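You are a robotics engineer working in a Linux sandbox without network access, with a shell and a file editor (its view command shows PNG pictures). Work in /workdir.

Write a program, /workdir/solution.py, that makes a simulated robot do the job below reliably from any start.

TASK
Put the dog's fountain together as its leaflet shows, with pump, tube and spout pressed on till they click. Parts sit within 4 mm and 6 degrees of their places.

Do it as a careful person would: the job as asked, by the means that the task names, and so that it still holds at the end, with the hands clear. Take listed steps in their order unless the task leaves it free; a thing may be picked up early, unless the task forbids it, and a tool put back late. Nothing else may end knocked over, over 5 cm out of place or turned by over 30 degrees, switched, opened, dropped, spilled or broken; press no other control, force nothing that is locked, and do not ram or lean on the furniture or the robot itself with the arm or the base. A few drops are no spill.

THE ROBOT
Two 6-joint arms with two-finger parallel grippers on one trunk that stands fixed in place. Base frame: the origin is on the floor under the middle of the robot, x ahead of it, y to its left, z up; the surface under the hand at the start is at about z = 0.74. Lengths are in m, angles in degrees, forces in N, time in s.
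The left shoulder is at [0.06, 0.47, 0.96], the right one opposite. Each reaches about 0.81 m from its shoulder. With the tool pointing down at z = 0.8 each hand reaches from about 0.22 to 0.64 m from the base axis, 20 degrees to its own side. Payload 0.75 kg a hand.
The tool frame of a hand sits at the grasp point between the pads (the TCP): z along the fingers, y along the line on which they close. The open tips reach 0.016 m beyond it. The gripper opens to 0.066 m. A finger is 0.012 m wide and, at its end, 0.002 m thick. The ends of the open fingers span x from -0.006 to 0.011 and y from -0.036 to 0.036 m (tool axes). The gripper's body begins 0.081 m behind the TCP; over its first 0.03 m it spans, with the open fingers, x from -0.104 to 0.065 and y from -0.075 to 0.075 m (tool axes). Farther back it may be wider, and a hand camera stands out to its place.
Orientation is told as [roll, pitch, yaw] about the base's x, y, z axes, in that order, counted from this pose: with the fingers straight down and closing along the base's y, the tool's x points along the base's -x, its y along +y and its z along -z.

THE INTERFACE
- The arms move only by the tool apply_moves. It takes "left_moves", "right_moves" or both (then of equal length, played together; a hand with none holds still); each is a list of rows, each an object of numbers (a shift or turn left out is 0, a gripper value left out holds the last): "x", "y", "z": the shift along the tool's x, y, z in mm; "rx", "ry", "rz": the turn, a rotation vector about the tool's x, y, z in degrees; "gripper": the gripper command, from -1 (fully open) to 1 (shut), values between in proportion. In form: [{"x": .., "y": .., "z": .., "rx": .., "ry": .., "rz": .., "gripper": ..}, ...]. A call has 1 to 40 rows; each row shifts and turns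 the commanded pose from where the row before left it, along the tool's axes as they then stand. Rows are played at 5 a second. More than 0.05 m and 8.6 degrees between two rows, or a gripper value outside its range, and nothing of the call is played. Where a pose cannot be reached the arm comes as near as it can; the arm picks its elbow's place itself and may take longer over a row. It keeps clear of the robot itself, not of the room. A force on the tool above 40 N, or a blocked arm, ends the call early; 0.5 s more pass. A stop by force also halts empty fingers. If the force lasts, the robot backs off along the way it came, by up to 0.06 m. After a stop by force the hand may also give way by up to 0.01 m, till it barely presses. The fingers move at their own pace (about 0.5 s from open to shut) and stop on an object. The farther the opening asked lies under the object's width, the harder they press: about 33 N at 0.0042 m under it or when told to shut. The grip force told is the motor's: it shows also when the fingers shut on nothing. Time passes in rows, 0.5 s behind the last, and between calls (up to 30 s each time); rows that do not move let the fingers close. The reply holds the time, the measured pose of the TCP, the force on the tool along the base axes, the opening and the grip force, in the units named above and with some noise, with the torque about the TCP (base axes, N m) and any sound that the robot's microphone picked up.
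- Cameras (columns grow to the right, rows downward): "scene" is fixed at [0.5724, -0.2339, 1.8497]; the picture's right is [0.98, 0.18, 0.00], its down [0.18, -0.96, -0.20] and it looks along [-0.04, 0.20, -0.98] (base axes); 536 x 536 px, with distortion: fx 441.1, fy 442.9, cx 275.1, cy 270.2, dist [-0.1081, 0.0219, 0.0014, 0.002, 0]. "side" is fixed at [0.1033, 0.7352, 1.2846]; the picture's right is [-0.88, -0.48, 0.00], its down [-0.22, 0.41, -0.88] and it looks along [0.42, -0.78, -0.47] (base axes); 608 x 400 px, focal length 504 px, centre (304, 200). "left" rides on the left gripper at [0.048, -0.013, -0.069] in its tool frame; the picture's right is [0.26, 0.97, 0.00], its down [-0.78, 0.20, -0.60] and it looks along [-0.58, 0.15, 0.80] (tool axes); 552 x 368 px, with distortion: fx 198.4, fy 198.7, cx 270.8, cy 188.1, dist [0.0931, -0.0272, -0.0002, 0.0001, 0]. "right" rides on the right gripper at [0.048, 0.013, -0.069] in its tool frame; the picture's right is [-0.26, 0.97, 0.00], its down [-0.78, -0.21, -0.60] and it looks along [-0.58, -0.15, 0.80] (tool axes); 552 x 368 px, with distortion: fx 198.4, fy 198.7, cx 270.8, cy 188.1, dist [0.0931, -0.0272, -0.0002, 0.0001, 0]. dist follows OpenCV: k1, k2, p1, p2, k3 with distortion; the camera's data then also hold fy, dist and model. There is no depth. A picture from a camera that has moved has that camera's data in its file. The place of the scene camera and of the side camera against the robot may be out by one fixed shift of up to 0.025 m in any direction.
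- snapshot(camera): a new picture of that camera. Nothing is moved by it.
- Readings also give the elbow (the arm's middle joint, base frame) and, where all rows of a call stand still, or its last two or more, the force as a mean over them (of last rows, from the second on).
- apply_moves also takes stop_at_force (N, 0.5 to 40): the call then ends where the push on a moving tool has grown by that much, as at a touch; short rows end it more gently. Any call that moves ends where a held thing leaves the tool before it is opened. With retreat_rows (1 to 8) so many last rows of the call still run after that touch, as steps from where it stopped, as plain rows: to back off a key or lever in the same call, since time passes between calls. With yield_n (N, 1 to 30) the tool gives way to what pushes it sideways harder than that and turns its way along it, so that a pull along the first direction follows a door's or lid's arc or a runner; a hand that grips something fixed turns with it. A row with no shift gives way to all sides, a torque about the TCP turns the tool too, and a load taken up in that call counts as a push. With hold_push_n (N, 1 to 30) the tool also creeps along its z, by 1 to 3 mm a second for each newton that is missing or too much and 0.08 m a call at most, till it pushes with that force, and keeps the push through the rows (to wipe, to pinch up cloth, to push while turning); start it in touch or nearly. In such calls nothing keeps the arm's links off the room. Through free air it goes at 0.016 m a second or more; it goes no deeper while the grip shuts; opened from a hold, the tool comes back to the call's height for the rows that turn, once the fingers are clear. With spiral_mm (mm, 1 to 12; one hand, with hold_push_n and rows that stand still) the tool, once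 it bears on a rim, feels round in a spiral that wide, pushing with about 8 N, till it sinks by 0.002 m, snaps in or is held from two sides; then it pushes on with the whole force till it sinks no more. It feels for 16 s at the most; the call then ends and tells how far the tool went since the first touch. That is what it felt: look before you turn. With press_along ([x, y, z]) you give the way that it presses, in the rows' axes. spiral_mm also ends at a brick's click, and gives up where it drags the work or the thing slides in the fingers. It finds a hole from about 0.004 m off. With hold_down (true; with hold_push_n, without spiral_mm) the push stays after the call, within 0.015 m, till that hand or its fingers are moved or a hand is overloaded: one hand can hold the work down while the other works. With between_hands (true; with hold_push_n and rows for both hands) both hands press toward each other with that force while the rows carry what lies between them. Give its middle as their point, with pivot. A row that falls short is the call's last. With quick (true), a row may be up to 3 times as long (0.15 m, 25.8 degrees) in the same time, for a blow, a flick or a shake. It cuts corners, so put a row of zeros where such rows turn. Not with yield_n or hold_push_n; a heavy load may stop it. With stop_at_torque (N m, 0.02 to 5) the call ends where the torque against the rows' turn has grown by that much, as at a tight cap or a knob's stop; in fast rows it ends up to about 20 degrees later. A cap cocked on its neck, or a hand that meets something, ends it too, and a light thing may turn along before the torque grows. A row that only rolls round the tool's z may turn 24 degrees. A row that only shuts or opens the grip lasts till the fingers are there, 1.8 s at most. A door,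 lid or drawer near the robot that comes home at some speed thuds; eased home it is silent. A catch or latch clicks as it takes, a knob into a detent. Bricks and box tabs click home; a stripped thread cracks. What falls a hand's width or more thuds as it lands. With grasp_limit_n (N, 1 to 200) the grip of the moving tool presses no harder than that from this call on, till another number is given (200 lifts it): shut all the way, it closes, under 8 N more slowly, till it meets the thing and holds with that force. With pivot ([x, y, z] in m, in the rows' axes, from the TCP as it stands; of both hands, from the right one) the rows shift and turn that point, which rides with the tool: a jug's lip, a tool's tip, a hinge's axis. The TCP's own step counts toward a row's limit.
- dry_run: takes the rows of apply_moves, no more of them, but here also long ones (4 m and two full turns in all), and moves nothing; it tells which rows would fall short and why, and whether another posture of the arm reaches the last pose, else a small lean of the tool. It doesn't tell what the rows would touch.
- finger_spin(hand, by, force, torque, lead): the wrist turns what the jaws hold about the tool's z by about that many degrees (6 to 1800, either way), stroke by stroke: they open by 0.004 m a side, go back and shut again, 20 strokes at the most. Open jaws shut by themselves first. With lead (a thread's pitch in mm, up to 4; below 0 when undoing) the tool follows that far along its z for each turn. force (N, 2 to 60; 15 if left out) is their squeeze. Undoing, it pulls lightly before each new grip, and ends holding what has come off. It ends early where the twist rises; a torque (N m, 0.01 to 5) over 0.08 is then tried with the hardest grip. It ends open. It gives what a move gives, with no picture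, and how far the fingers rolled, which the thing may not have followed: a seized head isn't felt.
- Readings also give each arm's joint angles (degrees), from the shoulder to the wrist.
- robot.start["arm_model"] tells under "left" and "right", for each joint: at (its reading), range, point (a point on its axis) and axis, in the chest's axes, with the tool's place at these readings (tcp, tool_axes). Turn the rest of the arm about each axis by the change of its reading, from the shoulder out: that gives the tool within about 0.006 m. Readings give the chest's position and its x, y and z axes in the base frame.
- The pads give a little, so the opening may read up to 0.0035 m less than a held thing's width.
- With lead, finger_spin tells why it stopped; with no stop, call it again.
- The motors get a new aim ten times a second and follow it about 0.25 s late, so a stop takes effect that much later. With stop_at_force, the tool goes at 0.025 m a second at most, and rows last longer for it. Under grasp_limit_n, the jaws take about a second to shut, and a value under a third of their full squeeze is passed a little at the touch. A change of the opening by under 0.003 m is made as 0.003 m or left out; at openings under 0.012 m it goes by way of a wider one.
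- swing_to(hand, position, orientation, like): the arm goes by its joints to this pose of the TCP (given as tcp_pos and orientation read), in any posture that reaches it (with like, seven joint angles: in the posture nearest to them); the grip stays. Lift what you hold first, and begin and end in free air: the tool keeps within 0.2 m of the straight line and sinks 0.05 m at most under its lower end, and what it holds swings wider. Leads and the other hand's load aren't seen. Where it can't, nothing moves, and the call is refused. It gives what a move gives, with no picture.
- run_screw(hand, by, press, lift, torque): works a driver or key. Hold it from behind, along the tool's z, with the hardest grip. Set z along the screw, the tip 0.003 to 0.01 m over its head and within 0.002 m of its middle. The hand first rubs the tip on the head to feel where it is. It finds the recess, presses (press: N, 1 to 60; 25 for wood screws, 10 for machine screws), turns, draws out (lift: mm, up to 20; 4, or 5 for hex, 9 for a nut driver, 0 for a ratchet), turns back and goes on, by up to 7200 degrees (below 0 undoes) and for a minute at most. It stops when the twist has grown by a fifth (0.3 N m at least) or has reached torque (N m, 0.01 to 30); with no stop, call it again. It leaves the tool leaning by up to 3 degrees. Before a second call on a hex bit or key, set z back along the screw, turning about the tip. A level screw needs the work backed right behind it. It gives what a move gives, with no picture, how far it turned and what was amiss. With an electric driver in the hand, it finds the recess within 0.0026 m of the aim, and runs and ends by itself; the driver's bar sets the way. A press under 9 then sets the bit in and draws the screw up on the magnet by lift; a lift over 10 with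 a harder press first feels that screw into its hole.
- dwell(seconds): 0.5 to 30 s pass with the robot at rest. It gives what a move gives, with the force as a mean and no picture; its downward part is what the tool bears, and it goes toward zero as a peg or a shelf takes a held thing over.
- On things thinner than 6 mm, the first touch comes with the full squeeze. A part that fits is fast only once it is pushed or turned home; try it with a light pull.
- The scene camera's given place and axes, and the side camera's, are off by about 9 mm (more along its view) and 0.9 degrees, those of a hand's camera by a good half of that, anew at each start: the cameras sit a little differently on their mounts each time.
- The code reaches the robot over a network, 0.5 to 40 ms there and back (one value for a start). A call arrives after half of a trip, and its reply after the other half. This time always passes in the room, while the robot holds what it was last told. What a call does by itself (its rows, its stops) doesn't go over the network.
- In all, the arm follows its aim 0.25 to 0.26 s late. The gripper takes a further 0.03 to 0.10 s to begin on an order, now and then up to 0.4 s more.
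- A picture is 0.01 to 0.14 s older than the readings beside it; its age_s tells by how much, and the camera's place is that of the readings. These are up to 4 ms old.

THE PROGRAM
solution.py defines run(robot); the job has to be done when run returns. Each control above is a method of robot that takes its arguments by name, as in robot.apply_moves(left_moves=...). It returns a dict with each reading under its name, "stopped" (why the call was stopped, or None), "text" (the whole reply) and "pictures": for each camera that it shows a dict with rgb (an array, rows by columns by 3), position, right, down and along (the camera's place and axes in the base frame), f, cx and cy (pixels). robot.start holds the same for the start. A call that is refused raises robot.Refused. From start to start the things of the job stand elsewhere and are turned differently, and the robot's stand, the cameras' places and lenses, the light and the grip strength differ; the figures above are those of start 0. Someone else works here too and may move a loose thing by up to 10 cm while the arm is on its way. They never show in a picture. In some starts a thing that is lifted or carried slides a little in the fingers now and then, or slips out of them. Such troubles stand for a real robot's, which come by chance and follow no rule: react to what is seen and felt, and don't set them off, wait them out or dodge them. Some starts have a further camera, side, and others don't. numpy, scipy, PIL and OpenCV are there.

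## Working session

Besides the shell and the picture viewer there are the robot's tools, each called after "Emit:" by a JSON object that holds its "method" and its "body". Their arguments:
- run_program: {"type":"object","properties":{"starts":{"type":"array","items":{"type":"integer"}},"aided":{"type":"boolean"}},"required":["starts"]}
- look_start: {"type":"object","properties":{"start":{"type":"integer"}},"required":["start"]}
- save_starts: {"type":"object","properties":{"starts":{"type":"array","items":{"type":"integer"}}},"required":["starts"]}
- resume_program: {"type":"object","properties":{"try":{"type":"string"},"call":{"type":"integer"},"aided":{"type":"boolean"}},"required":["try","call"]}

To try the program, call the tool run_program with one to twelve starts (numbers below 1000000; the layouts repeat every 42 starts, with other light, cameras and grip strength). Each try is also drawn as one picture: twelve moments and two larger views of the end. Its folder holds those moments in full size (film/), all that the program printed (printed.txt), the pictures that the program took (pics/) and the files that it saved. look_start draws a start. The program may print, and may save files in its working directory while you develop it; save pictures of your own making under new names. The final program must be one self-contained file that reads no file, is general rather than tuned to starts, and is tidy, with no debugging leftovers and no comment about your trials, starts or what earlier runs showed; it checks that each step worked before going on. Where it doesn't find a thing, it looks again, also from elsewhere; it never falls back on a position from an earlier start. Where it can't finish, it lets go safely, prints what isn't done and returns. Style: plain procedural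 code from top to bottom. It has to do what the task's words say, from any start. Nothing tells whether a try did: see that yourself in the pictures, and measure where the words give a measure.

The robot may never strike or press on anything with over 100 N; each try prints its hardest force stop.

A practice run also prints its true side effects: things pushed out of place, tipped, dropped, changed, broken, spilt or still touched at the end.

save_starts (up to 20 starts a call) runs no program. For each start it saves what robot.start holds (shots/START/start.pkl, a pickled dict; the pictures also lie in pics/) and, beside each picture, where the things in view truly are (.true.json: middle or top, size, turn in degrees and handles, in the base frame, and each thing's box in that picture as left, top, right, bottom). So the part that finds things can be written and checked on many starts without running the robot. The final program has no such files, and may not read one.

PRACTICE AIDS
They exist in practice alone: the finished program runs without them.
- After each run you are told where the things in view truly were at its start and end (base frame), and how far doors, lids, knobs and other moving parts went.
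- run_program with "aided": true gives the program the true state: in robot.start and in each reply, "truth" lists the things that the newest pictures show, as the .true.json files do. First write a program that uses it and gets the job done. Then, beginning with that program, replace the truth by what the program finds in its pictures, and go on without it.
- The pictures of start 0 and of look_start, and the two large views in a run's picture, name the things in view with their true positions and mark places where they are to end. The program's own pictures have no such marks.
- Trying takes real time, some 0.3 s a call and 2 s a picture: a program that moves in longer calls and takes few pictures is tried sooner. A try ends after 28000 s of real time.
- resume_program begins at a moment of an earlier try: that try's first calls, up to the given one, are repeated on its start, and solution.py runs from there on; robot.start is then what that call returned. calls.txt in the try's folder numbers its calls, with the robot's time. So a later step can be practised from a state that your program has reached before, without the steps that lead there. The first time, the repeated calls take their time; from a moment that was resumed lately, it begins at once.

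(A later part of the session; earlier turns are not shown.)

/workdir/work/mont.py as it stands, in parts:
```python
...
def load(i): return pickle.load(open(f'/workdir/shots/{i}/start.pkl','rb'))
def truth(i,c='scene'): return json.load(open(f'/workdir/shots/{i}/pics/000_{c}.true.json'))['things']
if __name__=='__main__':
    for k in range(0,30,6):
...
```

```bash
cd /workdir; ls -R runs/004_start0 | head -60; cut -c1-260 runs/004_start0/printed.txt | head -70; head -5 runs/004_start0/calls.txt
```

```text
runs/004_start0:
calls.txt
film
film.png
pics
printed.txt
solution.py
test.txt

runs/004_start0/film:
00_0s.png
01_5s.png
02_5s.png
03_10s.png
04_15s.png
05_15s.png
06_20s.png
07_20s.png
08_25s.png
09_30s.png
10_30s.png
11_31s.png

runs/004_start0/pics:
000_left.json
000_left.png
000_right.json
000_right.png
000_scene.json
000_scene.png
000_side.json
000_side.png
037_right.json
037_right.png
046_right.json
046_right.png
048_right.json
048_right.png
/workdir/runs/004_start0 ['.link', 'solution.py', 'printed.txt', 'pics'] True 2
['Refused', 'start']
dict_keys(['stopped', 'text', 'time_s', 'left_tcp_pos', 'left_orientation', 'left_wrist_force', 'left_torque', 'left_gripper_width', 'left_grip_force', 'left_joint angles', 'left_elbow', 'right_tcp_pos', 'right_orientation', 'right_wrist_force', 'right_torque'
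[{'name': 'fountain basin', 'centre': [0.563, -0.058, 0.787], 'size': [0.21, 0.15, 0.075], 'yaw': -107.0, 'tilt': 0, 'foot_top_z': [0.75, 0.825]}, {'name': 'foam ring', 'centre': [0.33, -0.198, 0.761], 'size': [0.058, 0.055, 0.022], 'yaw': 147.0, 'tilt': 0, 'f
start 0.0 [0.3215, -0.1469, 1.0053] [-1.0, 0.8, 0.3] [0.3, -0.6, 0.1] 0.0661 None ['scene', 'right', 'left', 'side']
zero 0.8 [0.3218, -0.1466, 1.0053] [-0.9, 0.8, 0.3] [3.0, 3.4, 2.4] 0.0661 None []
time_s: 0.8
left_tcp_pos: [0.3338, 0.1158, 1.0336]
left_orientation: [1.3, 1.0, -0.1]
left_wrist_force: [-2.6, 3.7, -1.4]
left_mean force: [-3.17, 4.11, -2.71]
left_torque: [0.08, -0.01, -0.02]
left_gripper_width: 0.0661
left_grip_force: 0.0
left_joint angles: [52.3, 19.0, 0.0, 69.3, 0.1, 93.4, 52.1]
left_elbow: [0.1541, 0.348, 1.2243]
right_tcp_pos: [0.3218, -0.1466, 1.0053]
right_orientation: [-0.9, 0.8, 0.3]
right_wrist_force: [3.0, 3.4, 2.4]
right_mean force: [1.65, 2.22, 1.41]
right_torque: [-0.08, 0.01, -0.01]
right_gripper_width: 0.0661
right_grip_force: 0.0
right_joint angles: [51.0, 12.3, 0.0, 84.5, 0.1, 84.4, 50.7]
right_elbow: [0.1371, -0.3752, 1.24]
right joints allow a turn about the tool's z of: [120.0, -220.0]
chest position: [0.0002, -0.0001, 0.96]
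chest axes: [[1.0, 0.0, 0.0], [0.0, 1.0, 0.0], [0.0, 0.0, 1.0]]
dict_keys(['stopped', 'text', 'time_s', 'left_tcp_pos', 'left_orientation', 'left_wrist_force', 'left_mean force', 'left_torque', 'left_gripper_width', 'left_grip_force', 'left_joint angles', 'left_elbow', 'right_tcp_pos', 'right_orientation', 'right_wrist_for
zero 1.5 [0.3217, -0.1467, 1.0052] [-0.9, 0.8, 0.3] [2.6, 3.3, 1.6] 0.0661 None []
zero 2.2 [0.3217, -0.1467, 1.0052] [-0.9, 0.8, 0.3] [2.8, 2.1, 1.6] 0.0661 None []
zero 2.9 [0.3217, -0.1467, 1.0051] [-0.9, 0.8, 0.3] [1.6, 2.0, 1.6] 0.0661 None []
z20 3.6 [0.3221, -0.1461, 0.9931] [-0.3, 0.3, 0.3] [0.8, 1.9, 2.9] 0.0661 None []
z20 4.3 [0.3219, -0.1462, 0.9741] [-0.3, 0.3, 0.2] [0.3, 1.9, 3.1] 0.0661 None []
z20 5.1 [0.3209, -0.1477, 0.9532] [-0.3, 0.3, 0.2] [0.3, 0.8, 4.0] 0.0661 None []
x-1 5.8 [0.3212, -0.1475, 0.9504] [-0.4, 0.4, 0.2] [-0.5, -0.3, 2.2] 0.0661 None []
x-1 6.5 [0.321, -0.1475, 0.9488] [-0.7, 0.6, 0.2] [-4.7, -5.0, -0.2] 0.0661 None []
x-1 7.2 [0.3212, -0.1477, 0.9481] [-0.8, 0.7, 0.3] [-5.1, -4.0, -0.5] 0.0661 None []
x-1 7.9 [0.3217, -0.148, 0.947] [-0.9, 0.8, 0.3] [-5.5, -5.5, -0.7] 0.0661 None []
x-1 8.7 [0.3218, -0.1479, 0.947] [-0.9, 0.8, 0.3] [-6.0, -5.2, -1.2] 0.0661 None []
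x-1 9.4 [0.3226, -0.1478, 0.9471] [-0.9, 0.8, 0.4] [-7.2, -6.8, -3.0] 0.0661 None []
x+1 10.1 [0.3234, -0.1479, 0.9474] [-0.9, 0.8, 0.4] [-4.7, -4.3, -0.5] 0.0661 None []
x+1 10.8 [0.3238, -0.1475, 0.9474] [-0.8, 0.7, 0.4] [-3.4, -4.2, 0.2] 0.0661 None []
x+1 11.5 [0.3241, -0.1471, 0.9471] [-0.7, 0.6, 0.4] [0.4, 0.2, 1.3] 0.0661 None []
x+1 12.2 [0.3241, -0.1471, 0.9471] [-0.7, 0.6, 0.4] [-0.4, 0.6, 0.4] 0.0661 None []
x+1 12.9 [0.3242, -0.1469, 0.947] [-0.6, 0.6, 0.4] [3.8, 3.5, 2.3] 0.0661 None []
x+1 13.7 [0.3239, -0.1471, 0.9465] [-0.6, 0.6, 0.4] [4.1, 3.9, 1.9] 0.0661 None []
y+1 14.4 [0.3236, -0.1474, 0.9461] [-0.7, 0.7, 0.3] [3.9, 2.6, 1.7] 0.0661 None []
y+1 15.1 [0.3235, -0.1474, 0.9461] [-0.7, 0.7, 0.3] [1.0, -0.3, 0.5] 0.0661 None []
y+1 15.8 [0.3226, -0.1474, 0.946] [-0.8, 0.8, 0.2] [-0.6, -3.4, -0.6] 0.0661 None []
y+1 16.5 [0.3211, -0.1465, 0.9462] [-0.9, 0.8, 0.2] [-4.7, -8.5, -1.9] 0.0661 None []
y+1 17.3 [0.3207, -0.1459, 0.9464] [-0.9, 0.8, 0.2] [-5.8, -8.4, -2.4] 0.0661 None []
y+1 18.0 [0.3208, -0.1456, 0.9455] [-1.0, 0.9, 0.2] [-5.0, -8.0, -1.1] 0.0661 None []
z-1 18.7 [0.3207, -0.1457, 0.9456] [-1.0, 0.9, 0.2] [-5.2, -7.5, -1.6] 0.0661 None []
z-1 19.4 [0.3205, -0.1458, 0.946] [-1.1, 1.0, 0.2] [-4.6, -6.8, -3.1] 0.0661 None []
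z-1 20.1 [0.3208, -0.1452, 0.9474] [-1.1, 1.0, 0.2] [-3.9, -6.3, -3.1] 0.0661 None []
z-1 20.9 [0.3208, -0.1452, 0.9476] [-1.1, 1.0, 0.2] [-2.1, -3.6, -2.4] 0.0661 None []
z-1 21.6 [0.3204, -0.1455, 0.9477] [-1.2, 1.1, 0.2] [-3.3, -4.8, -2.8] 0.0661 None []
z-1 22.3 [0.3207, -0.1448, 0.9493] [-1.1, 1.0, 0.2] [-4.4, -6.0, -2.9] 0.0661 None []
dwell 23.8 [0.3208, -0.1445, 0.9496] [-1.1, 1.0, 0.2] [-2.9, -4.4, -2.5] 0.0661 None []
taken dict_keys(['stopped', 'text', 'taken', 'truth', 'pictures']) 0.5717329978942871
{'stopped': None, 'text': 'right hand would fall short: row 1 (row 1: the arm is stretched; short by 0.396 m and 0.0 degrees; no clear posture reaches the last pose from here)', 'right hand would fall short': 'row 1 (row 1: the arm is stretched; short by 0.396
x-200 25.4 [0.5175, -0.1428, 0.9497] [-1.1, 1.7, 0.0] [-14.4, -10.0, -3.9] 0.0661 None []
dwell 26.9 [0.5205, -0.141, 0.9513] [-0.6, 1.1, 0.1] [7.8, 6.0, 2.4] 0.0661 None []
rz 28.0 [0.5217, -0.1402, 0.9514] [-1.0, 0.0, -59.2] [3.6, 1.5, 2.0] 0.0661 None []
dwell 29.5 [0.5218, -0.1402, 0.9511] [-1.0, -0.1, -59.5] [3.2, 1.4, 2.7] 0.0661 None []
g0 30.4 [0.5219, -0.1401, 0.951] [-1.0, -0.1, -59.5] [1.5, 1.8, 1.4] 0.0329 None []
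g1 31.4 [0.522, -0.14, 0.9509] [-1.0, -0.1, -59.5] [-2.5, -2.1, 1.5] 0.0 None []
1 0.8 s apply_moves
2 1.5 s apply_moves
3 2.2 s apply_moves
4 2.9 s apply_moves
5 3.6 s apply_moves
```

```bash
cd /workdir; cat > work/dev.py <<'EOF'
import numpy as np, pickle, os
from scipy.spatial.transform import Rotation as Rot
R0=np.diag([-1.,1,-1])
def ori(rpy): return Rot.from_euler('xyz',rpy,degrees=True).as_matrix()@R0
def rpy(R): return Rot.from_matrix(R@R0).as_euler('xyz',degrees=True)
def pose(r,h): return np.array(r[h+'_tcp_pos']), ori(r[h+'_orientation'])
class S: pass
S.log=[]; S.shots=[]
def begin(robot):
    S.robot=robot; S.r=robot.start
    S.cmd={h:pose(S.r,h) for h in ('left','right')}
    S.model=robot.start.get('arm_model')
    S.truth=robot.start.get('truth')
def thing(n,k=0): return [t for t in S.truth if n in t['name']][k]
def rows_to(h,p,R,step=0.03,astep=6,n=None):
    p0,Ra=S.cmd[h]; p=np.array(p,float)
    rv=Rot.from_matrix(Ra.T@R).as_rotvec()
    n=n or max(1,int(np.ceil(max(np.linalg.norm(p-p0)/step,np.degrees(np.linalg.norm(rv))/astep))))
    rows=[]; Rc=Ra
    for i in range(n):
        d=Rc.T@(p-p0)/n*1000; a=np.degrees(rv)/n
        rows.append(dict(x=d[0],y=d[1],z=d[2],rx=a[0],ry=a[1],rz=a[2]))
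        Rc=Rc@Rot.from_rotvec(rv/n).as_matrix()
    S.cmd[h]=(p,R)
    return [{k:float(v) for k,v in r.items()} for r in rows]
def note(h,tag):
    r=S.r; p,R=pose(r,h); pc,Rc=S.cmd[h]
    print(f"{tag:10s} t={r['time_s']:.1f} {h[0]} p={p} rpy={r[h+'_orientation']} err={np.round((p-pc)*1000,1)} {np.round(np.degrees(Rot.from_matrix(R@Rc.T).as_rotvec()),1)} F={r[h+'_wrist_force']} w={r[h+'_gripper_width']} g={r[h+'_grip_force']} {r['stopped'] or ''} {r.get('sound','')}")
    S.log.append((tag,h,pc.copy(),Rc.copy(),{k:v for k,v in r.items() if k not in('pictures',)}))
def move(h,rows,tag='move',**kw):
    for i in range(0,len(rows),40):
        S.r=S.robot.apply_moves(**{h+'_moves':rows[i:i+40]},**kw)
    note(h,tag); return S.r
def goto(h,p,R,tag='goto',step=0.03,astep=6,still=0,**kw):
    return move(h,rows_to(h,p,R,step,astep)+[{}]*still,tag,**kw)
def grip(h,g,**kw): return move(h,[{'gripper':g}],'grip',**kw)
def dwell(h,s):
    S.r=S.robot.dwell(seconds=s); note(h,'dwell'); return S.r
def snap(c,tag=''):
    o=S.robot.snapshot(camera=c); p=o['pictures'][c]
    if 'truth' in o: S.truth_now=o['truth']
    S.shots.append(dict(tag=tag,cam=c,pic=p,r={k:v for k,v in S.r.items() if k not in ('pictures',)},truth=o.get('truth')))
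    return p
def save():
    pickle.dump(dict(log=S.log,shots=S.shots,model=S.model,truth=S.truth),open('data.pkl','wb'))
EOF
cat > solution.py <<'EOF'
import sys; sys.path.insert(0,'/workdir/work')
from dev import *
def run(robot):
    begin(robot)
    try:
        D=ori([0,0,0])
        goto('left',[0.25,0.40,1.05],D)
        def look(h,n,k=0,views=((0,0,0,0.03),(0,20,0,0.03),(0,-35,0,0.05)),top=None):
            t=thing(n,k); c=np.array(t['centre']); c[2]=top or t['foot_top_z'][1]
            for r_,p_,y_,d in views:
                R=ori([r_,p_,y_])
                goto(h,[c[0],c[1],0.93],R,step=0.045)
                goto(h,c-R[:,2]*d+[0,0,0.005],R,still=5)
                snap(h,n)
            goto(h,[c[0],c[1],0.95],ori([0,0,y_]),step=0.045)
        V=((0,0,20,0.03),(0,-25,20,0.035),(0,30,20,0.05))
        for n in ('tube','ring','cap','plate'): look('right',n,views=V)
        look('right','basin',views=((0,0,20,0.04),(0,0,20,0.09),(0,0,20,-0.02),(0,0,70,0.05)))
        goto('right',[0.25,-0.40,1.05],D)
        V=((0,0,-20,0.03),(0,-25,-20,0.035),(0,30,-20,0.05))
        for n in ('pump','carbon','tray'): look('left',n,views=V)
        look('left','tray',views=((0,0,-47,0.08),(0,0,43,0.08)))
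        goto('left',[0.60,0.0,0.95],ori([0,-40,0]),still=5); snap('left','leaflet')
        goto('left',[0.25,0.40,1.05],D); snap('scene'); snap('side')
    finally: save()
EOF
```

```text
(no output)
```

Emit:
{"method": "run_program", "body": {"starts": [0], "aided": true}}

```text
start 0: the program ran to its end; ended at 133 s after 97 calls; force stops 0; side effects: none; picture: runs/005_start0/film.png
truly, at the start (base frame, m): fountain basin middle [0.563, -0.058, 0.787], turned -107.0 degrees; foam ring middle [0.33, -0.198, 0.761], turned 147.0 degrees; filter tray middle [0.608, 0.203, 0.762], turned 133.0 degrees; carbon filter middle [0.443, 0.308, 0.757], turned -114.0 degrees; carbon filter middle [0.383, 0.138, 0.757], turned -155.0 degrees; drinking plate middle [0.609, -0.341, 0.762], turned -114.0 degrees; water pump middle [0.388, 0.044, 0.77], turned -92.0 degrees; riser tube middle [0.381, -0.131, 0.788], turned -92.0 degrees; spout cap middle [0.435, -0.269, 0.763], turned 14.0 degrees; beige work board middle [0.484, -0.05, 0.749], turned -92.0 degrees
truly, at the end (base frame, m): fountain basin middle [0.563, -0.058, 0.787], turned -107.0 degrees; foam ring middle [0.33, -0.198, 0.761], turned 147.0 degrees; filter tray middle [0.608, 0.203, 0.762], turned 133.0 degrees; carbon filter middle [0.443, 0.308, 0.757], turned -114.0 degrees; carbon filter middle [0.383, 0.138, 0.757], turned -155.0 degrees; drinking plate middle [0.609, -0.341, 0.762], turned -114.0 degrees; water pump middle [0.357, -0.002, 0.77], turned -94.0 degrees; riser tube middle [0.381, -0.131, 0.788], turned -92.0 degrees; spout cap middle [0.435, -0.269, 0.763], turned 14.0 degrees; folded blue shorts middle [0.462, 0.645, 0.764], turned -89.0 degrees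; folded grey shorts middle [0.454, 0.642, 0.748], turned -91.0 degrees
truly, parts that move: laundry light switch turns from -7 (shut) to 7 (open) degrees: 7 at the start, 7 to 7 on the way, 7 at the end
7  14.   56.8] [ -4.5 -10.7  -0.5] F=[-7.9, 3.1, -1.5] w=0.0661 g=0.0  
goto       t=100.6 l p=[0.4453 0.3041 0.88  ] rpy=[-0.5, 18.8, -20.6] err=[-21.2   4.7  66.7] [ -4.3 -10.3  -0.4] F=[-8.3, 3.4, 1.6] w=0.0661 g=0.0  
goto       t=102.1 l p=[0.4032 0.3266 1.004 ] rpy=[-0.7, -10.8, -20.3] err=[-39.8  18.6  54. ] [-4.4 -9.9 -0.4] F=[6.9, -2.1, 1.3] w=0.0661 g=0.0  
goto       t=103.6 l p=[0.5654 0.2255 1.0254] rpy=[-0.6, -10.8, -20.3] err=[-42.6  22.5  95.4] [-4.3 -9.9 -0.4] F=[-12.7, 6.3, -4.2] w=0.0661 g=0.1  
goto       t=106.1 l p=[0.5915 0.2125 0.9127] rpy=[-0.6, -11.5, -20.2] err=[-16.5   9.5 103.7] [ -4.5 -10.6  -0.3] F=[-0.8, -0.3, 2.7] w=0.0661 g=0.1  
goto       t=107.9 l p=[0.5703 0.222  1.0153] rpy=[-0.8, -35.3, -19.6] err=[-37.7  19.   85.3] [-4.1 -9.5 -0. ] F=[10.3, -4.4, 1.1] w=0.0661 g=0.0  
goto       t=110.4 l p=[0.5785 0.217  0.9076] rpy=[-0.9, -36.6, -19.5] err=[-15.6   8.9  96.9] [ -4.6 -10.7   0. ] F=[0.9, 0.4, 3.7] w=0.0661 g=0.0  
goto       t=112.3 l p=[0.5693 0.2124 0.9794] rpy=[-0.5, -1.9, -20.3] err=[-38.7   9.4  49.4] [-11.5 -29.8  -0.2] F=[-8.4, 3.4, -0.2] w=0.0661 g=0.0  
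goto       t=113.0 l p=[0.571  0.212  0.9757] rpy=[-0.5, -1.8, -20.3] err=[-60.5  17.6 153.4] [-11.4 -29.7  -0.2] F=[-6.4, 2.9, -0.7] w=0.0661 g=0.1  
goto       t=114.9 l p=[0.4929 0.2467 1.0648] rpy=[-0.6, -31.3, -19.7] err=[-115.1   43.7  114.8] [-11.2 -29.2   0.1] F=[8.1, -3.7, 3.4] w=0.0661 g=0.0  
goto       t=116.4 l p=[0.4983 0.2429 1.0571] rpy=[15.2, -29.1, -50.6] err=[-109.7   39.9  127.1] [-12.  -30.2   0.4] F=[1.3, -0.8, 3.1] w=0.0661 g=0.1  
goto       t=118.5 l p=[0.532  0.228  0.9926] rpy=[14.8, -28.3, -50.8] err=[-76.   25.  133.6] [-11.7 -29.4  -0. ] F=[-8.1, 3.6, -1.1] w=0.0661 g=0.1  
goto       t=122.2 l p=[0.5014 0.2448 1.0473] rpy=[-28.8, -13.3, 46.5] err=[-106.6   41.8  117.3] [-11.2 -29.4   0.1] F=[7.6, -3.4, 0.5] w=0.0661 g=0.0  
goto       t=124.4 l p=[0.5306 0.2273 0.9919] rpy=[-28.9, -13.2, 46.0] err=[-77.4  24.3 132.9] [-11.5 -29.4  -0.4] F=[-7.8, 3.9, -1.4] w=0.0661 g=0.1  
goto       t=125.5 l p=[0.4931 0.2491 1.0629] rpy=[-28.7, -13.2, 46.7] err=[-114.9   46.1  112.9] [-11.1 -29.3   0.3] F=[5.6, -2.9, -0.6] w=0.0661 g=0.1  
goto       t=129.0 l p=[0.4741 0.0507 1.106 ] rpy=[-29.2, -67.8, 24.5] err=[-125.9   50.7  156. ] [-11.1 -30.    0. ] F=[-3.1, 7.6, -1.1] w=0.0661 g=0.1  
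goto       t=133.1 l p=[0.1765 0.3999 0.9573] rpy=[-14.1, -34.6, 5.3] err=[-73.5  -0.1 -92.7] [-12.1 -35.    0.9] F=[-0.5, -1.8, 3.5] w=0.0661 g=0.0
```

```bash
cd /workdir; cut -c1-200 runs/005_start0/printed.txt | head -66; cat > work/sheet.py <<'EOF'
import pickle, sys, numpy as np, cv2
from PIL import Image
def sheet(ims,path,cols=3,labels=None,size=None):
    size=size or (ims[0].shape[1],ims[0].shape[0])
    ims=[cv2.resize(np.ascontiguousarray(i),size,interpolation=cv2.INTER_CUBIC) for i in ims]
    for k,i in enumerate(ims): cv2.putText(i,str(labels[k] if labels else k),(4,16),0,0.55,(255,0,255),2)
    while len(ims)%cols: ims.append(np.zeros_like(ims[0]))
    Image.fromarray(np.vstack([np.hstack(ims[i:i+cols]) for i in range(0,len(ims),cols)])).save(path)
if __name__=='__main__':
    d=pickle.load(open(sys.argv[1]+'/data.pkl','rb'))
    idx=eval(sys.argv[2]); cols=int(sys.argv[3]) if len(sys.argv)>3 else 3
    crop=eval(sys.argv[4]) if len(sys.argv)>4 else None
    z=float(sys.argv[5]) if len(sys.argv)>5 else 1
    idx=[i for i in idx if i<len(d['shots'])]
    ims=[d['shots'][i]['pic']['rgb'] for i in idx]
    if crop: ims=[i[crop[1]:crop[3],crop[0]:crop[2]] for i in ims]
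    sheet(ims,'/workdir/work/a.png',cols,[f"{i} {d['shots'][i]['tag']}" for i in idx],(int(ims[0].shape[1]*z),int(ims[0].shape[0]*z)))
EOF
python3 work/sheet.py runs/005_start0 "range(12)"
```

```text
goto       t=2.5 l p=[0.2487 0.3994 1.0493] rpy=[-0.7, -0.1, 0.1] err=[-1.3 -0.6 -0.7] [-0.7 -0.1  0.1] F=[4.2, -2.8, 2.9] w=0.0661 g=0.0  
goto       t=4.1 r p=[ 0.3779 -0.1304  0.9309] rpy=[0.0, 0.3, 19.7] err=[-3.1  0.6  0.9] [-0.1  0.3 -0.3] F=[-6.8, -6.3, -0.7] w=0.0661 g=0.2  
goto       t=6.2 r p=[ 0.3817 -0.128   0.8678] rpy=[0.4, -0.6, 20.1] err=[0.7 3.  6.8] [ 0.6 -0.4  0.1] F=[1.2, 1.4, 3.9] w=0.0661 g=0.1  
goto       t=7.7 r p=[ 0.3841 -0.1311  0.927 ] rpy=[-0.2, -24.1, 20.0] err=[ 3.1 -0.1 -3. ] [-0.5  0.8 -0.1] F=[6.7, 7.1, -0.5] w=0.0661 g=0.0  
goto       t=9.8 r p=[ 0.3701 -0.1378  0.8695] rpy=[0.4, -25.4, 19.7] err=[ 3.  -1.7  6.8] [ 0.5 -0.3 -0.1] F=[1.1, 0.3, 3.7] w=0.0661 g=0.1  
goto       t=12.4 r p=[ 0.3786 -0.1291  0.9301] rpy=[0.1, 29.9, 20.6] err=[-2.4  1.9  0.1] [ 0.1 -0.1  0.6] F=[-12.6, -10.5, -2.0] w=0.0661 g=0.1  
goto       t=14.5 r p=[ 0.4006 -0.1215  0.8751] rpy=[-0.1, 30.3, 20.0] err=[-3.9  0.9  0.8] [-0.2  0.3  0.1] F=[-13.2, -10.9, 0.3] w=0.0661 g=0.2  
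goto       t=16.1 r p=[ 0.3834 -0.1309  0.9431] rpy=[0.1, 0.9, 19.9] err=[ 2.4  0.1 -6.9] [-0.2  0.9 -0.1] F=[9.2, 8.5, 0.9] w=0.0661 g=0.1  
goto       t=17.0 r p=[ 0.3311 -0.1937  0.9287] rpy=[0.1, 0.3, 19.9] err=[ 1.1  4.3 -1.3] [-0.   0.3 -0.1] F=[5.1, 6.2, -0.1] w=0.0661 g=0.1  
goto       t=19.6 r p=[ 0.3326 -0.1934  0.8109] rpy=[0.5, -0.8, 20.0] err=[2.6 4.6 3.9] [ 0.7 -0.6  0. ] F=[0.5, 1.9, 3.0] w=0.0661 g=0.1  
goto       t=21.1 r p=[ 0.3322 -0.1991  0.9255] rpy=[0.2, -24.6, 19.7] err=[ 2.2 -1.1 -4.5] [ 0.   0.4 -0.2] F=[6.0, 5.2, -1.0] w=0.0661 g=0.1  
goto       t=23.6 r p=[ 0.3218 -0.2023  0.8162] rpy=[0.5, -25.8, 19.4] err=[5.7 0.8 7.5] [ 0.7 -0.6 -0.4] F=[1.4, 1.3, 4.0] w=0.0661 g=0.1  
goto       t=26.1 r p=[ 0.3289 -0.1983  0.9299] rpy=[0.0, 29.6, 20.2] err=[-1.1 -0.3 -0.1] [ 0.1 -0.4  0.2] F=[-8.1, -6.5, -1.1] w=0.0661 g=0.0  
goto       t=28.4 r p=[ 0.3514 -0.1867  0.8218] rpy=[0.3, 29.9, 20.4] err=[-2.1  2.7  1.5] [ 0.3 -0.   0.3] F=[-7.6, -6.0, 2.1] w=0.0661 g=0.0  
goto       t=30.0 r p=[ 0.3335 -0.1974  0.947 ] rpy=[0.2, 0.5, 19.9] err=[ 3.5  0.6 -3. ] [ 0.   0.5 -0.1] F=[7.0, 5.8, 1.5] w=0.0661 g=0.0  
goto       t=31.1 r p=[ 0.43   -0.2693  0.9286] rpy=[0.4, 0.3, 19.9] err=[-5.  -0.3 -1.4] [ 0.3  0.4 -0.1] F=[-8.8, -3.9, -0.5] w=0.0661 g=0.1  
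goto       t=33.4 r p=[ 0.4378 -0.2653  0.8185] rpy=[0.6, -0.7, 20.0] err=[2.8 3.7 6.5] [ 0.8 -0.5  0. ] F=[2.1, 1.6, 3.1] w=0.0661 g=0.0  
goto       t=34.9 r p=[ 0.4339 -0.2702  0.9258] rpy=[0.5, -24.5, 19.7] err=[-1.1 -1.2 -4.2] [ 0.3  0.6 -0.1] F=[9.3, 3.8, -0.9] w=0.0661 g=0.0  
goto       t=37.2 r p=[ 0.4244 -0.2729  0.8183] rpy=[0.6, -25.8, 19.8] err=[3.3 1.2 4.6] [ 0.8 -0.6  0.1] F=[2.3, -0.3, 3.4] w=0.0661 g=0.1  
goto       t=39.8 r p=[ 0.4335 -0.266   0.9308] rpy=[0.3, 29.9, 20.5] err=[-1.5  3.   0.8] [ 0.3 -0.   0.4] F=[-12.0, -5.4, -1.4] w=0.0661 g=0.0  
goto       t=42.1 r p=[ 0.4582 -0.2563  0.8288] rpy=[0.4, 30.2, 20.5] err=[-0.3  4.1  3.5] [0.3 0.3 0.3] F=[-12.3, -6.3, 1.2] w=0.0661 g=0.0  
goto       t=43.6 r p=[ 0.4366 -0.2707  0.9468] rpy=[0.7, 0.8, 19.8] err=[ 1.6 -1.7 -3.2] [ 0.4  1.  -0.2] F=[9.0, 3.5, 1.0] w=0.0661 g=0.0  
goto       t=45.2 r p=[ 0.6082 -0.3389  0.9303] rpy=[0.9, 0.3, 19.6] err=[-0.8  2.1  0.3] [ 0.7  0.6 -0.4] F=[-17.5, -3.6, -1.9] w=0.0661 g=0.0  
goto       t=47.5 r p=[ 0.6095 -0.339   0.8113] rpy=[0.8, -0.2, 19.5] err=[0.5 2.  1.3] [ 0.8  0.1 -0.5] F=[-3.5, -1.1, 2.6] w=0.0661 g=0.2  
goto       t=49.0 r p=[ 0.6059 -0.3371  0.9162] rpy=[1.3, -23.8, 19.4] err=[ -3.1   3.9 -13.8] [ 0.7  1.5 -0.1] F=[12.2, 3.1, -0.1] w=0.0661 g=0.1  
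goto       t=51.3 r p=[ 0.5939 -0.3398  0.8148] rpy=[1.2, -25.3, 19.4] err=[-1.2  6.3  3.1] [ 1.1  0.1 -0.1] F=[2.4, 1.3, 2.9] w=0.0661 g=0.0  
goto       t=53.3 r p=[ 0.6024 -0.3433  0.8822] rpy=[0.9, 10.4, 20.1] err=[ -6.6  -2.3 -47.8] [  7.5 -18.1  -0.2] F=[-11.7, -3.3, 0.0] w=0.0661 g=0.1  
goto       t=54.0 r p=[ 0.6033 -0.343   0.8684] rpy=[1.0, 11.1, 20.1] err=[-29.2 -10.6  45.1] [  7.4 -17.4  -0.3] F=[8.8, 1.3, -2.7] w=0.0661 g=0.1  
goto       t=55.7 r p=[ 0.5409 -0.3584  0.9905] rpy=[1.0, -19.9, 19.9] err=[-68.1 -17.4  40.5] [  7.7 -18.4   0.1] F=[8.4, 2.7, 1.1] w=0.0661 g=0.0  
goto       t=57.6 r p=[ 0.497  -0.0814  0.9913] rpy=[0.2, -19.6, 20.2] err=[-66.  -23.4  61.3] [  6.9 -18.3   0.2] F=[-11.0, -11.1, -4.4] w=0.0661 g=0.0  
goto       t=59.8 r p=[ 0.5149 -0.0688  0.937 ] rpy=[0.2, -19.8, 20.4] err=[-48.1 -10.8  67. ] [  7.  -18.5   0.4] F=[-6.6, -6.5, 0.0] w=0.0661 g=0.0  
goto       t=60.7 r p=[ 0.4992 -0.0812  0.9766] rpy=[-0.5, -18.4, 19.9] err=[-63.8 -23.2  46.6] [  5.8 -17.5  -0.2] F=[1.6, 0.1, -4.7] w=0.0661 g=0.1  
goto       t=62.4 r p=[ 0.501  -0.078   0.9795] rpy=[0.0, -19.6, 19.9] err=[-62.  -20.   59.5] [  6.7 -18.4  -0.1] F=[4.6, 3.7, 1.7] w=0.0661 g=0.1  
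goto       t=63.1 r p=[ 0.4993 -0.08    0.9806] rpy=[-0.2, -19.1, 19.9] err=[-63.7 -22.   50.6] [  6.3 -18.   -0.1] F=[10.4, 10.2, 1.4] w=0.0661 g=0.0  
goto       t=65.7 r p=[ 0.5319 -0.0657  0.8816] rpy=[0.2, -19.5, 20.0] err=[-31.1  -7.7  71.6] [  6.9 -18.3   0. ] F=[-12.2, -10.8, -0.7] w=0.0661 g=0.0  
goto       t=68.0 r p=[ 0.4991 -0.0833  0.9759] rpy=[-14.6, -11.3, 70.8] err=[-63.9 -25.3  45.9] [  5.7 -17.5  -0.6] F=[0.0, -0.1, -5.6] w=0.0661 g=0.1  
goto       t=69.9 r p=[ 0.512  -0.0708  0.9518] rpy=[-15.8, -13.3, 71.8] err=[-51.  -12.8  71.8] [  7.3 -19.2  -0.1] F=[1.0, 1.8, 3.0] w=0.0661 g=0.1  
goto       t=70.8 r p=[ 0.4972 -0.0876  0.9959] rpy=[-14.9, -11.2, 70.9] err=[-65.8 -29.6  45.9] [  5.5 -17.7  -0.6] F=[-0.4, -1.6, -4.5] w=0.0661 g=0.1  
goto       t=74.5 r p=[ 0.173  -0.4245  0.9625] rpy=[8.2, -19.6, -1.4] err=[-77.  -24.5 -87.5] [  7.9 -19.7   0. ] F=[1.5, 2.5, 2.6] w=0.0661 g=0.1  
goto       t=76.9 l p=[0.3878 0.0484 0.9283] rpy=[0.1, 0.3, -19.5] err=[-0.2  4.4 -1.7] [0.2 0.2 0.5] F=[-7.7, 9.8, -1.4] w=0.0661 g=0.0  
goto       t=79.2 l p=[0.3912 0.0445 0.8302] rpy=[-0.3, -0.4, -19.6] err=[3.2 0.5 5.2] [-0.4 -0.3  0.4] F=[1.3, 1.0, 2.7] w=0.0661 g=0.0  
goto       t=80.7 l p=[0.3903 0.0459 0.9231] rpy=[0.5, -24.0, -20.0] err=[ 2.3  1.9 -6.9] [0.8 0.8 0.2] F=[6.2, -9.1, -0.4] w=0.0661 g=0.1  
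goto       t=83.0 l p=[0.3784 0.0484 0.8346] rpy=[-0.3, -25.3, -19.6] err=[ 4.3 -0.7  7.9] [-0.4 -0.2  0.3] F=[2.4, -0.2, 2.1] w=0.0661 g=0.0  
goto       t=85.4 l p=[0.3835 0.0436 0.9095] rpy=[0.0, 18.2, -20.7] err=[ -4.5  -0.4 -20.5] [ -4.1 -11.1  -0.7] F=[-6.0, 7.4, 0.6] w=0.0661 g=0.0  
goto       t=86.1 l p=[0.3862 0.0424 0.9026] rpy=[-0.2, 17.9, -20.5] err=[-25.3   7.   64.3] [ -4.4 -11.3  -0.4] F=[-1.2, 0.2, 2.0] w=0.0661 g=0.1  
goto       t=87.7 l p=[0.3473 0.0594 0.9951] rpy=[0.3, -11.0, -20.4] err=[-40.7  15.4  45.1] [ -3.5 -10.4  -0.4] F=[6.1, -10.3, 1.9] w=0.0661 g=0.0  
goto       t=89.6 l p=[0.4066 0.321  0.9709] rpy=[-0.3, -11.3, -20.0] err=[-36.4  13.   40.9] [ -4.1 -10.5  -0. ] F=[7.5, -3.7, 1.0] w=0.0661 g=0.0  
goto       t=92.1 l p=[0.4301 0.3103 0.85  ] rpy=[-0.5, -12.3, -20.1] err=[-12.9   2.3  50. ] [ -4.7 -11.4  -0.2] F=[0.9, 0.2, 3.3] w=0.0661 g=0.0  
goto       t=93.7 l p=[0.407  0.3254 0.972 ] rpy=[-0.8, -36.2, -19.2] err=[-36.   17.4  42. ] [ -4.4 -10.3   0.4] F=[5.6, -0.2, 0.9] w=0.0661 g=0.1  
goto       t=95.5 l p=[0.4189 0.3184 0.8625] rpy=[-1.1, -37.1, -18.9] err=[-10.2   5.3  60.8] [ -4.9 -11.1   0.5] F=[-0.6, -2.0, 1.8] w=0.0661 g=0.0  
goto       t=98.2 l p=[0.4023 0.322  0.9868] rpy=[-0.6, 18.4, -20.7] err=[-40.7  14.   56.8] [ -4.5 -10.7  -0.5] F=[-7.9, 3.1, -1.5] w=0.0661 g=0.0  
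goto       t=100.6 l p=[0.4453 0.3041 0.88  ] rpy=[-0.5, 18.8, -20.6] err=[-21.2   4.7  66.7] [ -4.3 -10.3  -0.4] F=[-8.3, 3.4, 1.6] w=0.0661 g=0.0  
goto       t=102.1 l p=[0.4032 0.3266 1.004 ] rpy=[-0.7, -10.8, -20.3] err=[-39.8  18.6  54. ] [-4.4 -9.9 -0.4] F=[6.9, -2.1, 1.3] w=0.0661 g=0.0  
goto       t=103.6 l p=[0.5654 0.2255 1.0254] rpy=[-0.6, -10.8, -20.3] err=[-42.6  22.5  95.4] [-4.3 -9.9 -0.4] F=[-12.7, 6.3, -4.2] w=0.0661 g=0.1  
goto       t=106.1 l p=[0.5915 0.2125 0.9127] rpy=[-0.6, -11.5, -20.2] err=[-16.5   9.5 103.7] [ -4.5 -10.6  -0.3] F=[-0.8, -0.3, 2.7] w=0.0661 g=0.1  
goto       t=107.9 l p=[0.5703 0.222  1.0153] rpy=[-0.8, -35.3, -19.6] err=[-37.7  19.   85.3] [-4.1 -9.5 -0. ] F=[10.3, -4.4, 1.1] w=0.0661 g=0.0  
goto       t=110.4 l p=[0.5785 0.217  0.9076] rpy=[-0.9, -36.6, -19.5] err=[-15.6   8.9  96.9] [ -4.6 -10.7   0. ] F=[0.9, 0.4, 3.7] w=0.0661 g=0.0  
goto       t=112.3 l p=[0.5693 0.2124 0.9794] rpy=[-0.5, -1.9, -20.3] err=[-38.7   9.4  49.4] [-11.5 -29.8  -0.2] F=[-8.4, 3.4, -0.2] w=0.0661 g=0.0  
goto       t=113.0 l p=[0.571  0.212  0.9757] rpy=[-0.5, -1.8, -20.3] err=[-60.5  17.6 153.4] [-11.4 -29.7  -0.2] F=[-6.4, 2.9, -0.7] w=0.0661 g=0.1  
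goto       t=114.9 l p=[0.4929 0.2467 1.0648] rpy=[-0.6, -31.3, -19.7] err=[-115.1   43.7  114.8] [-11.2 -29.2   0.1] F=[8.1, -3.7, 3.4] w=0.0661 g=0.0  
goto       t=116.4 l p=[0.4983 0.2429 1.0571] rpy=[15.2, -29.1, -50.6] err=[-109.7   39.9  127.1] [-12.  -30.2   0.4] F=[1.3, -0.8, 3.1] w=0.0661 g=0.1  
goto       t=118.5 l p=[0.532  0.228  0.9926] rpy=[14.8, -28.3, -50.8] err=[-76.   25.  133.6] [-11.7 -29.4  -0. ] F=[-8.1, 3.6, -1.1] w=0.0661 g=0.1  
goto       t=122.2 l p=[0.5014 0.2448 1.0473] rpy=[-28.8, -13.3, 46.5] err=[-106.6   41.8  117.3] [-11.2 -29.4   0.1] F=[7.6, -3.4, 0.5] w=0.0661 g=0.0  
goto       t=124.4 l p=[0.5306 0.2273 0.9919] rpy=[-28.9, -13.2, 46.0] err=[-77.4  24.3 132.9] [-11.5 -29.4  -0.4] F=[-7.8, 3.9, -1.4] w=0.0661 g=0.1  
goto       t=125.5 l p=[0.4931 0.2491 1.0629] rpy=[-28.7, -13.2, 46.7] err=[-114.9   46.1  112.9] [-11.1 -29.3   0.3] F=[5.6, -2.9, -0.6] w=0.0661 g=0.1  
goto       t=129.0 l p=[0.4741 0.0507 1.106 ] rpy=[-29.2, -67.8, 24.5] err=[-125.9   50.7  156. ] [-11.1 -30.    0. ] F=[-3.1, 7.6, -1.1] w=0.0661 g=0.1  
```

View /workdir/work/a.png

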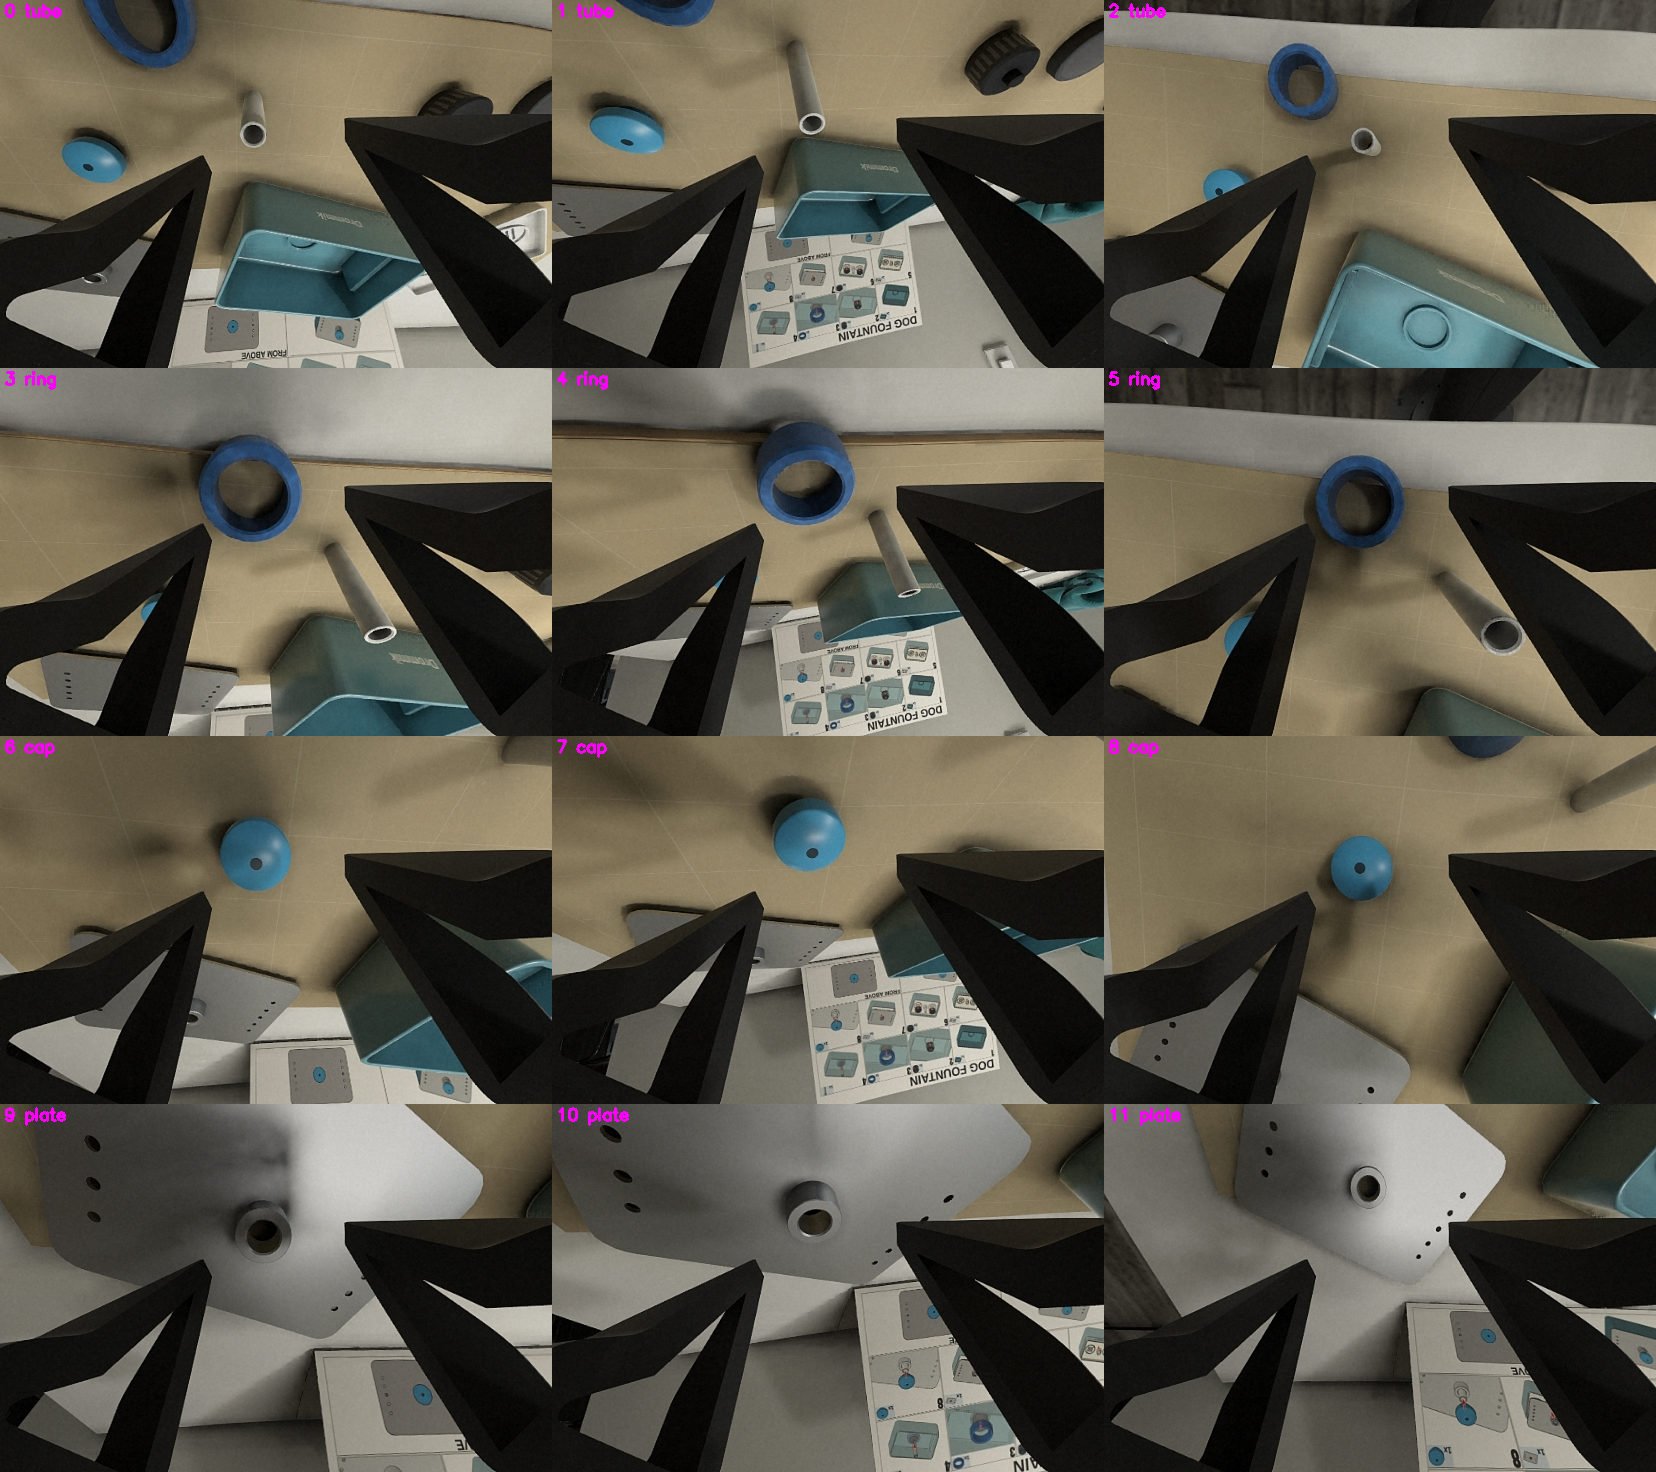

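```bash
cd /workdir; python3 work/sheet.py runs/005_start0 "[12,14,16,17,18,19,22,24,27]"
```

```text
(no output)
```

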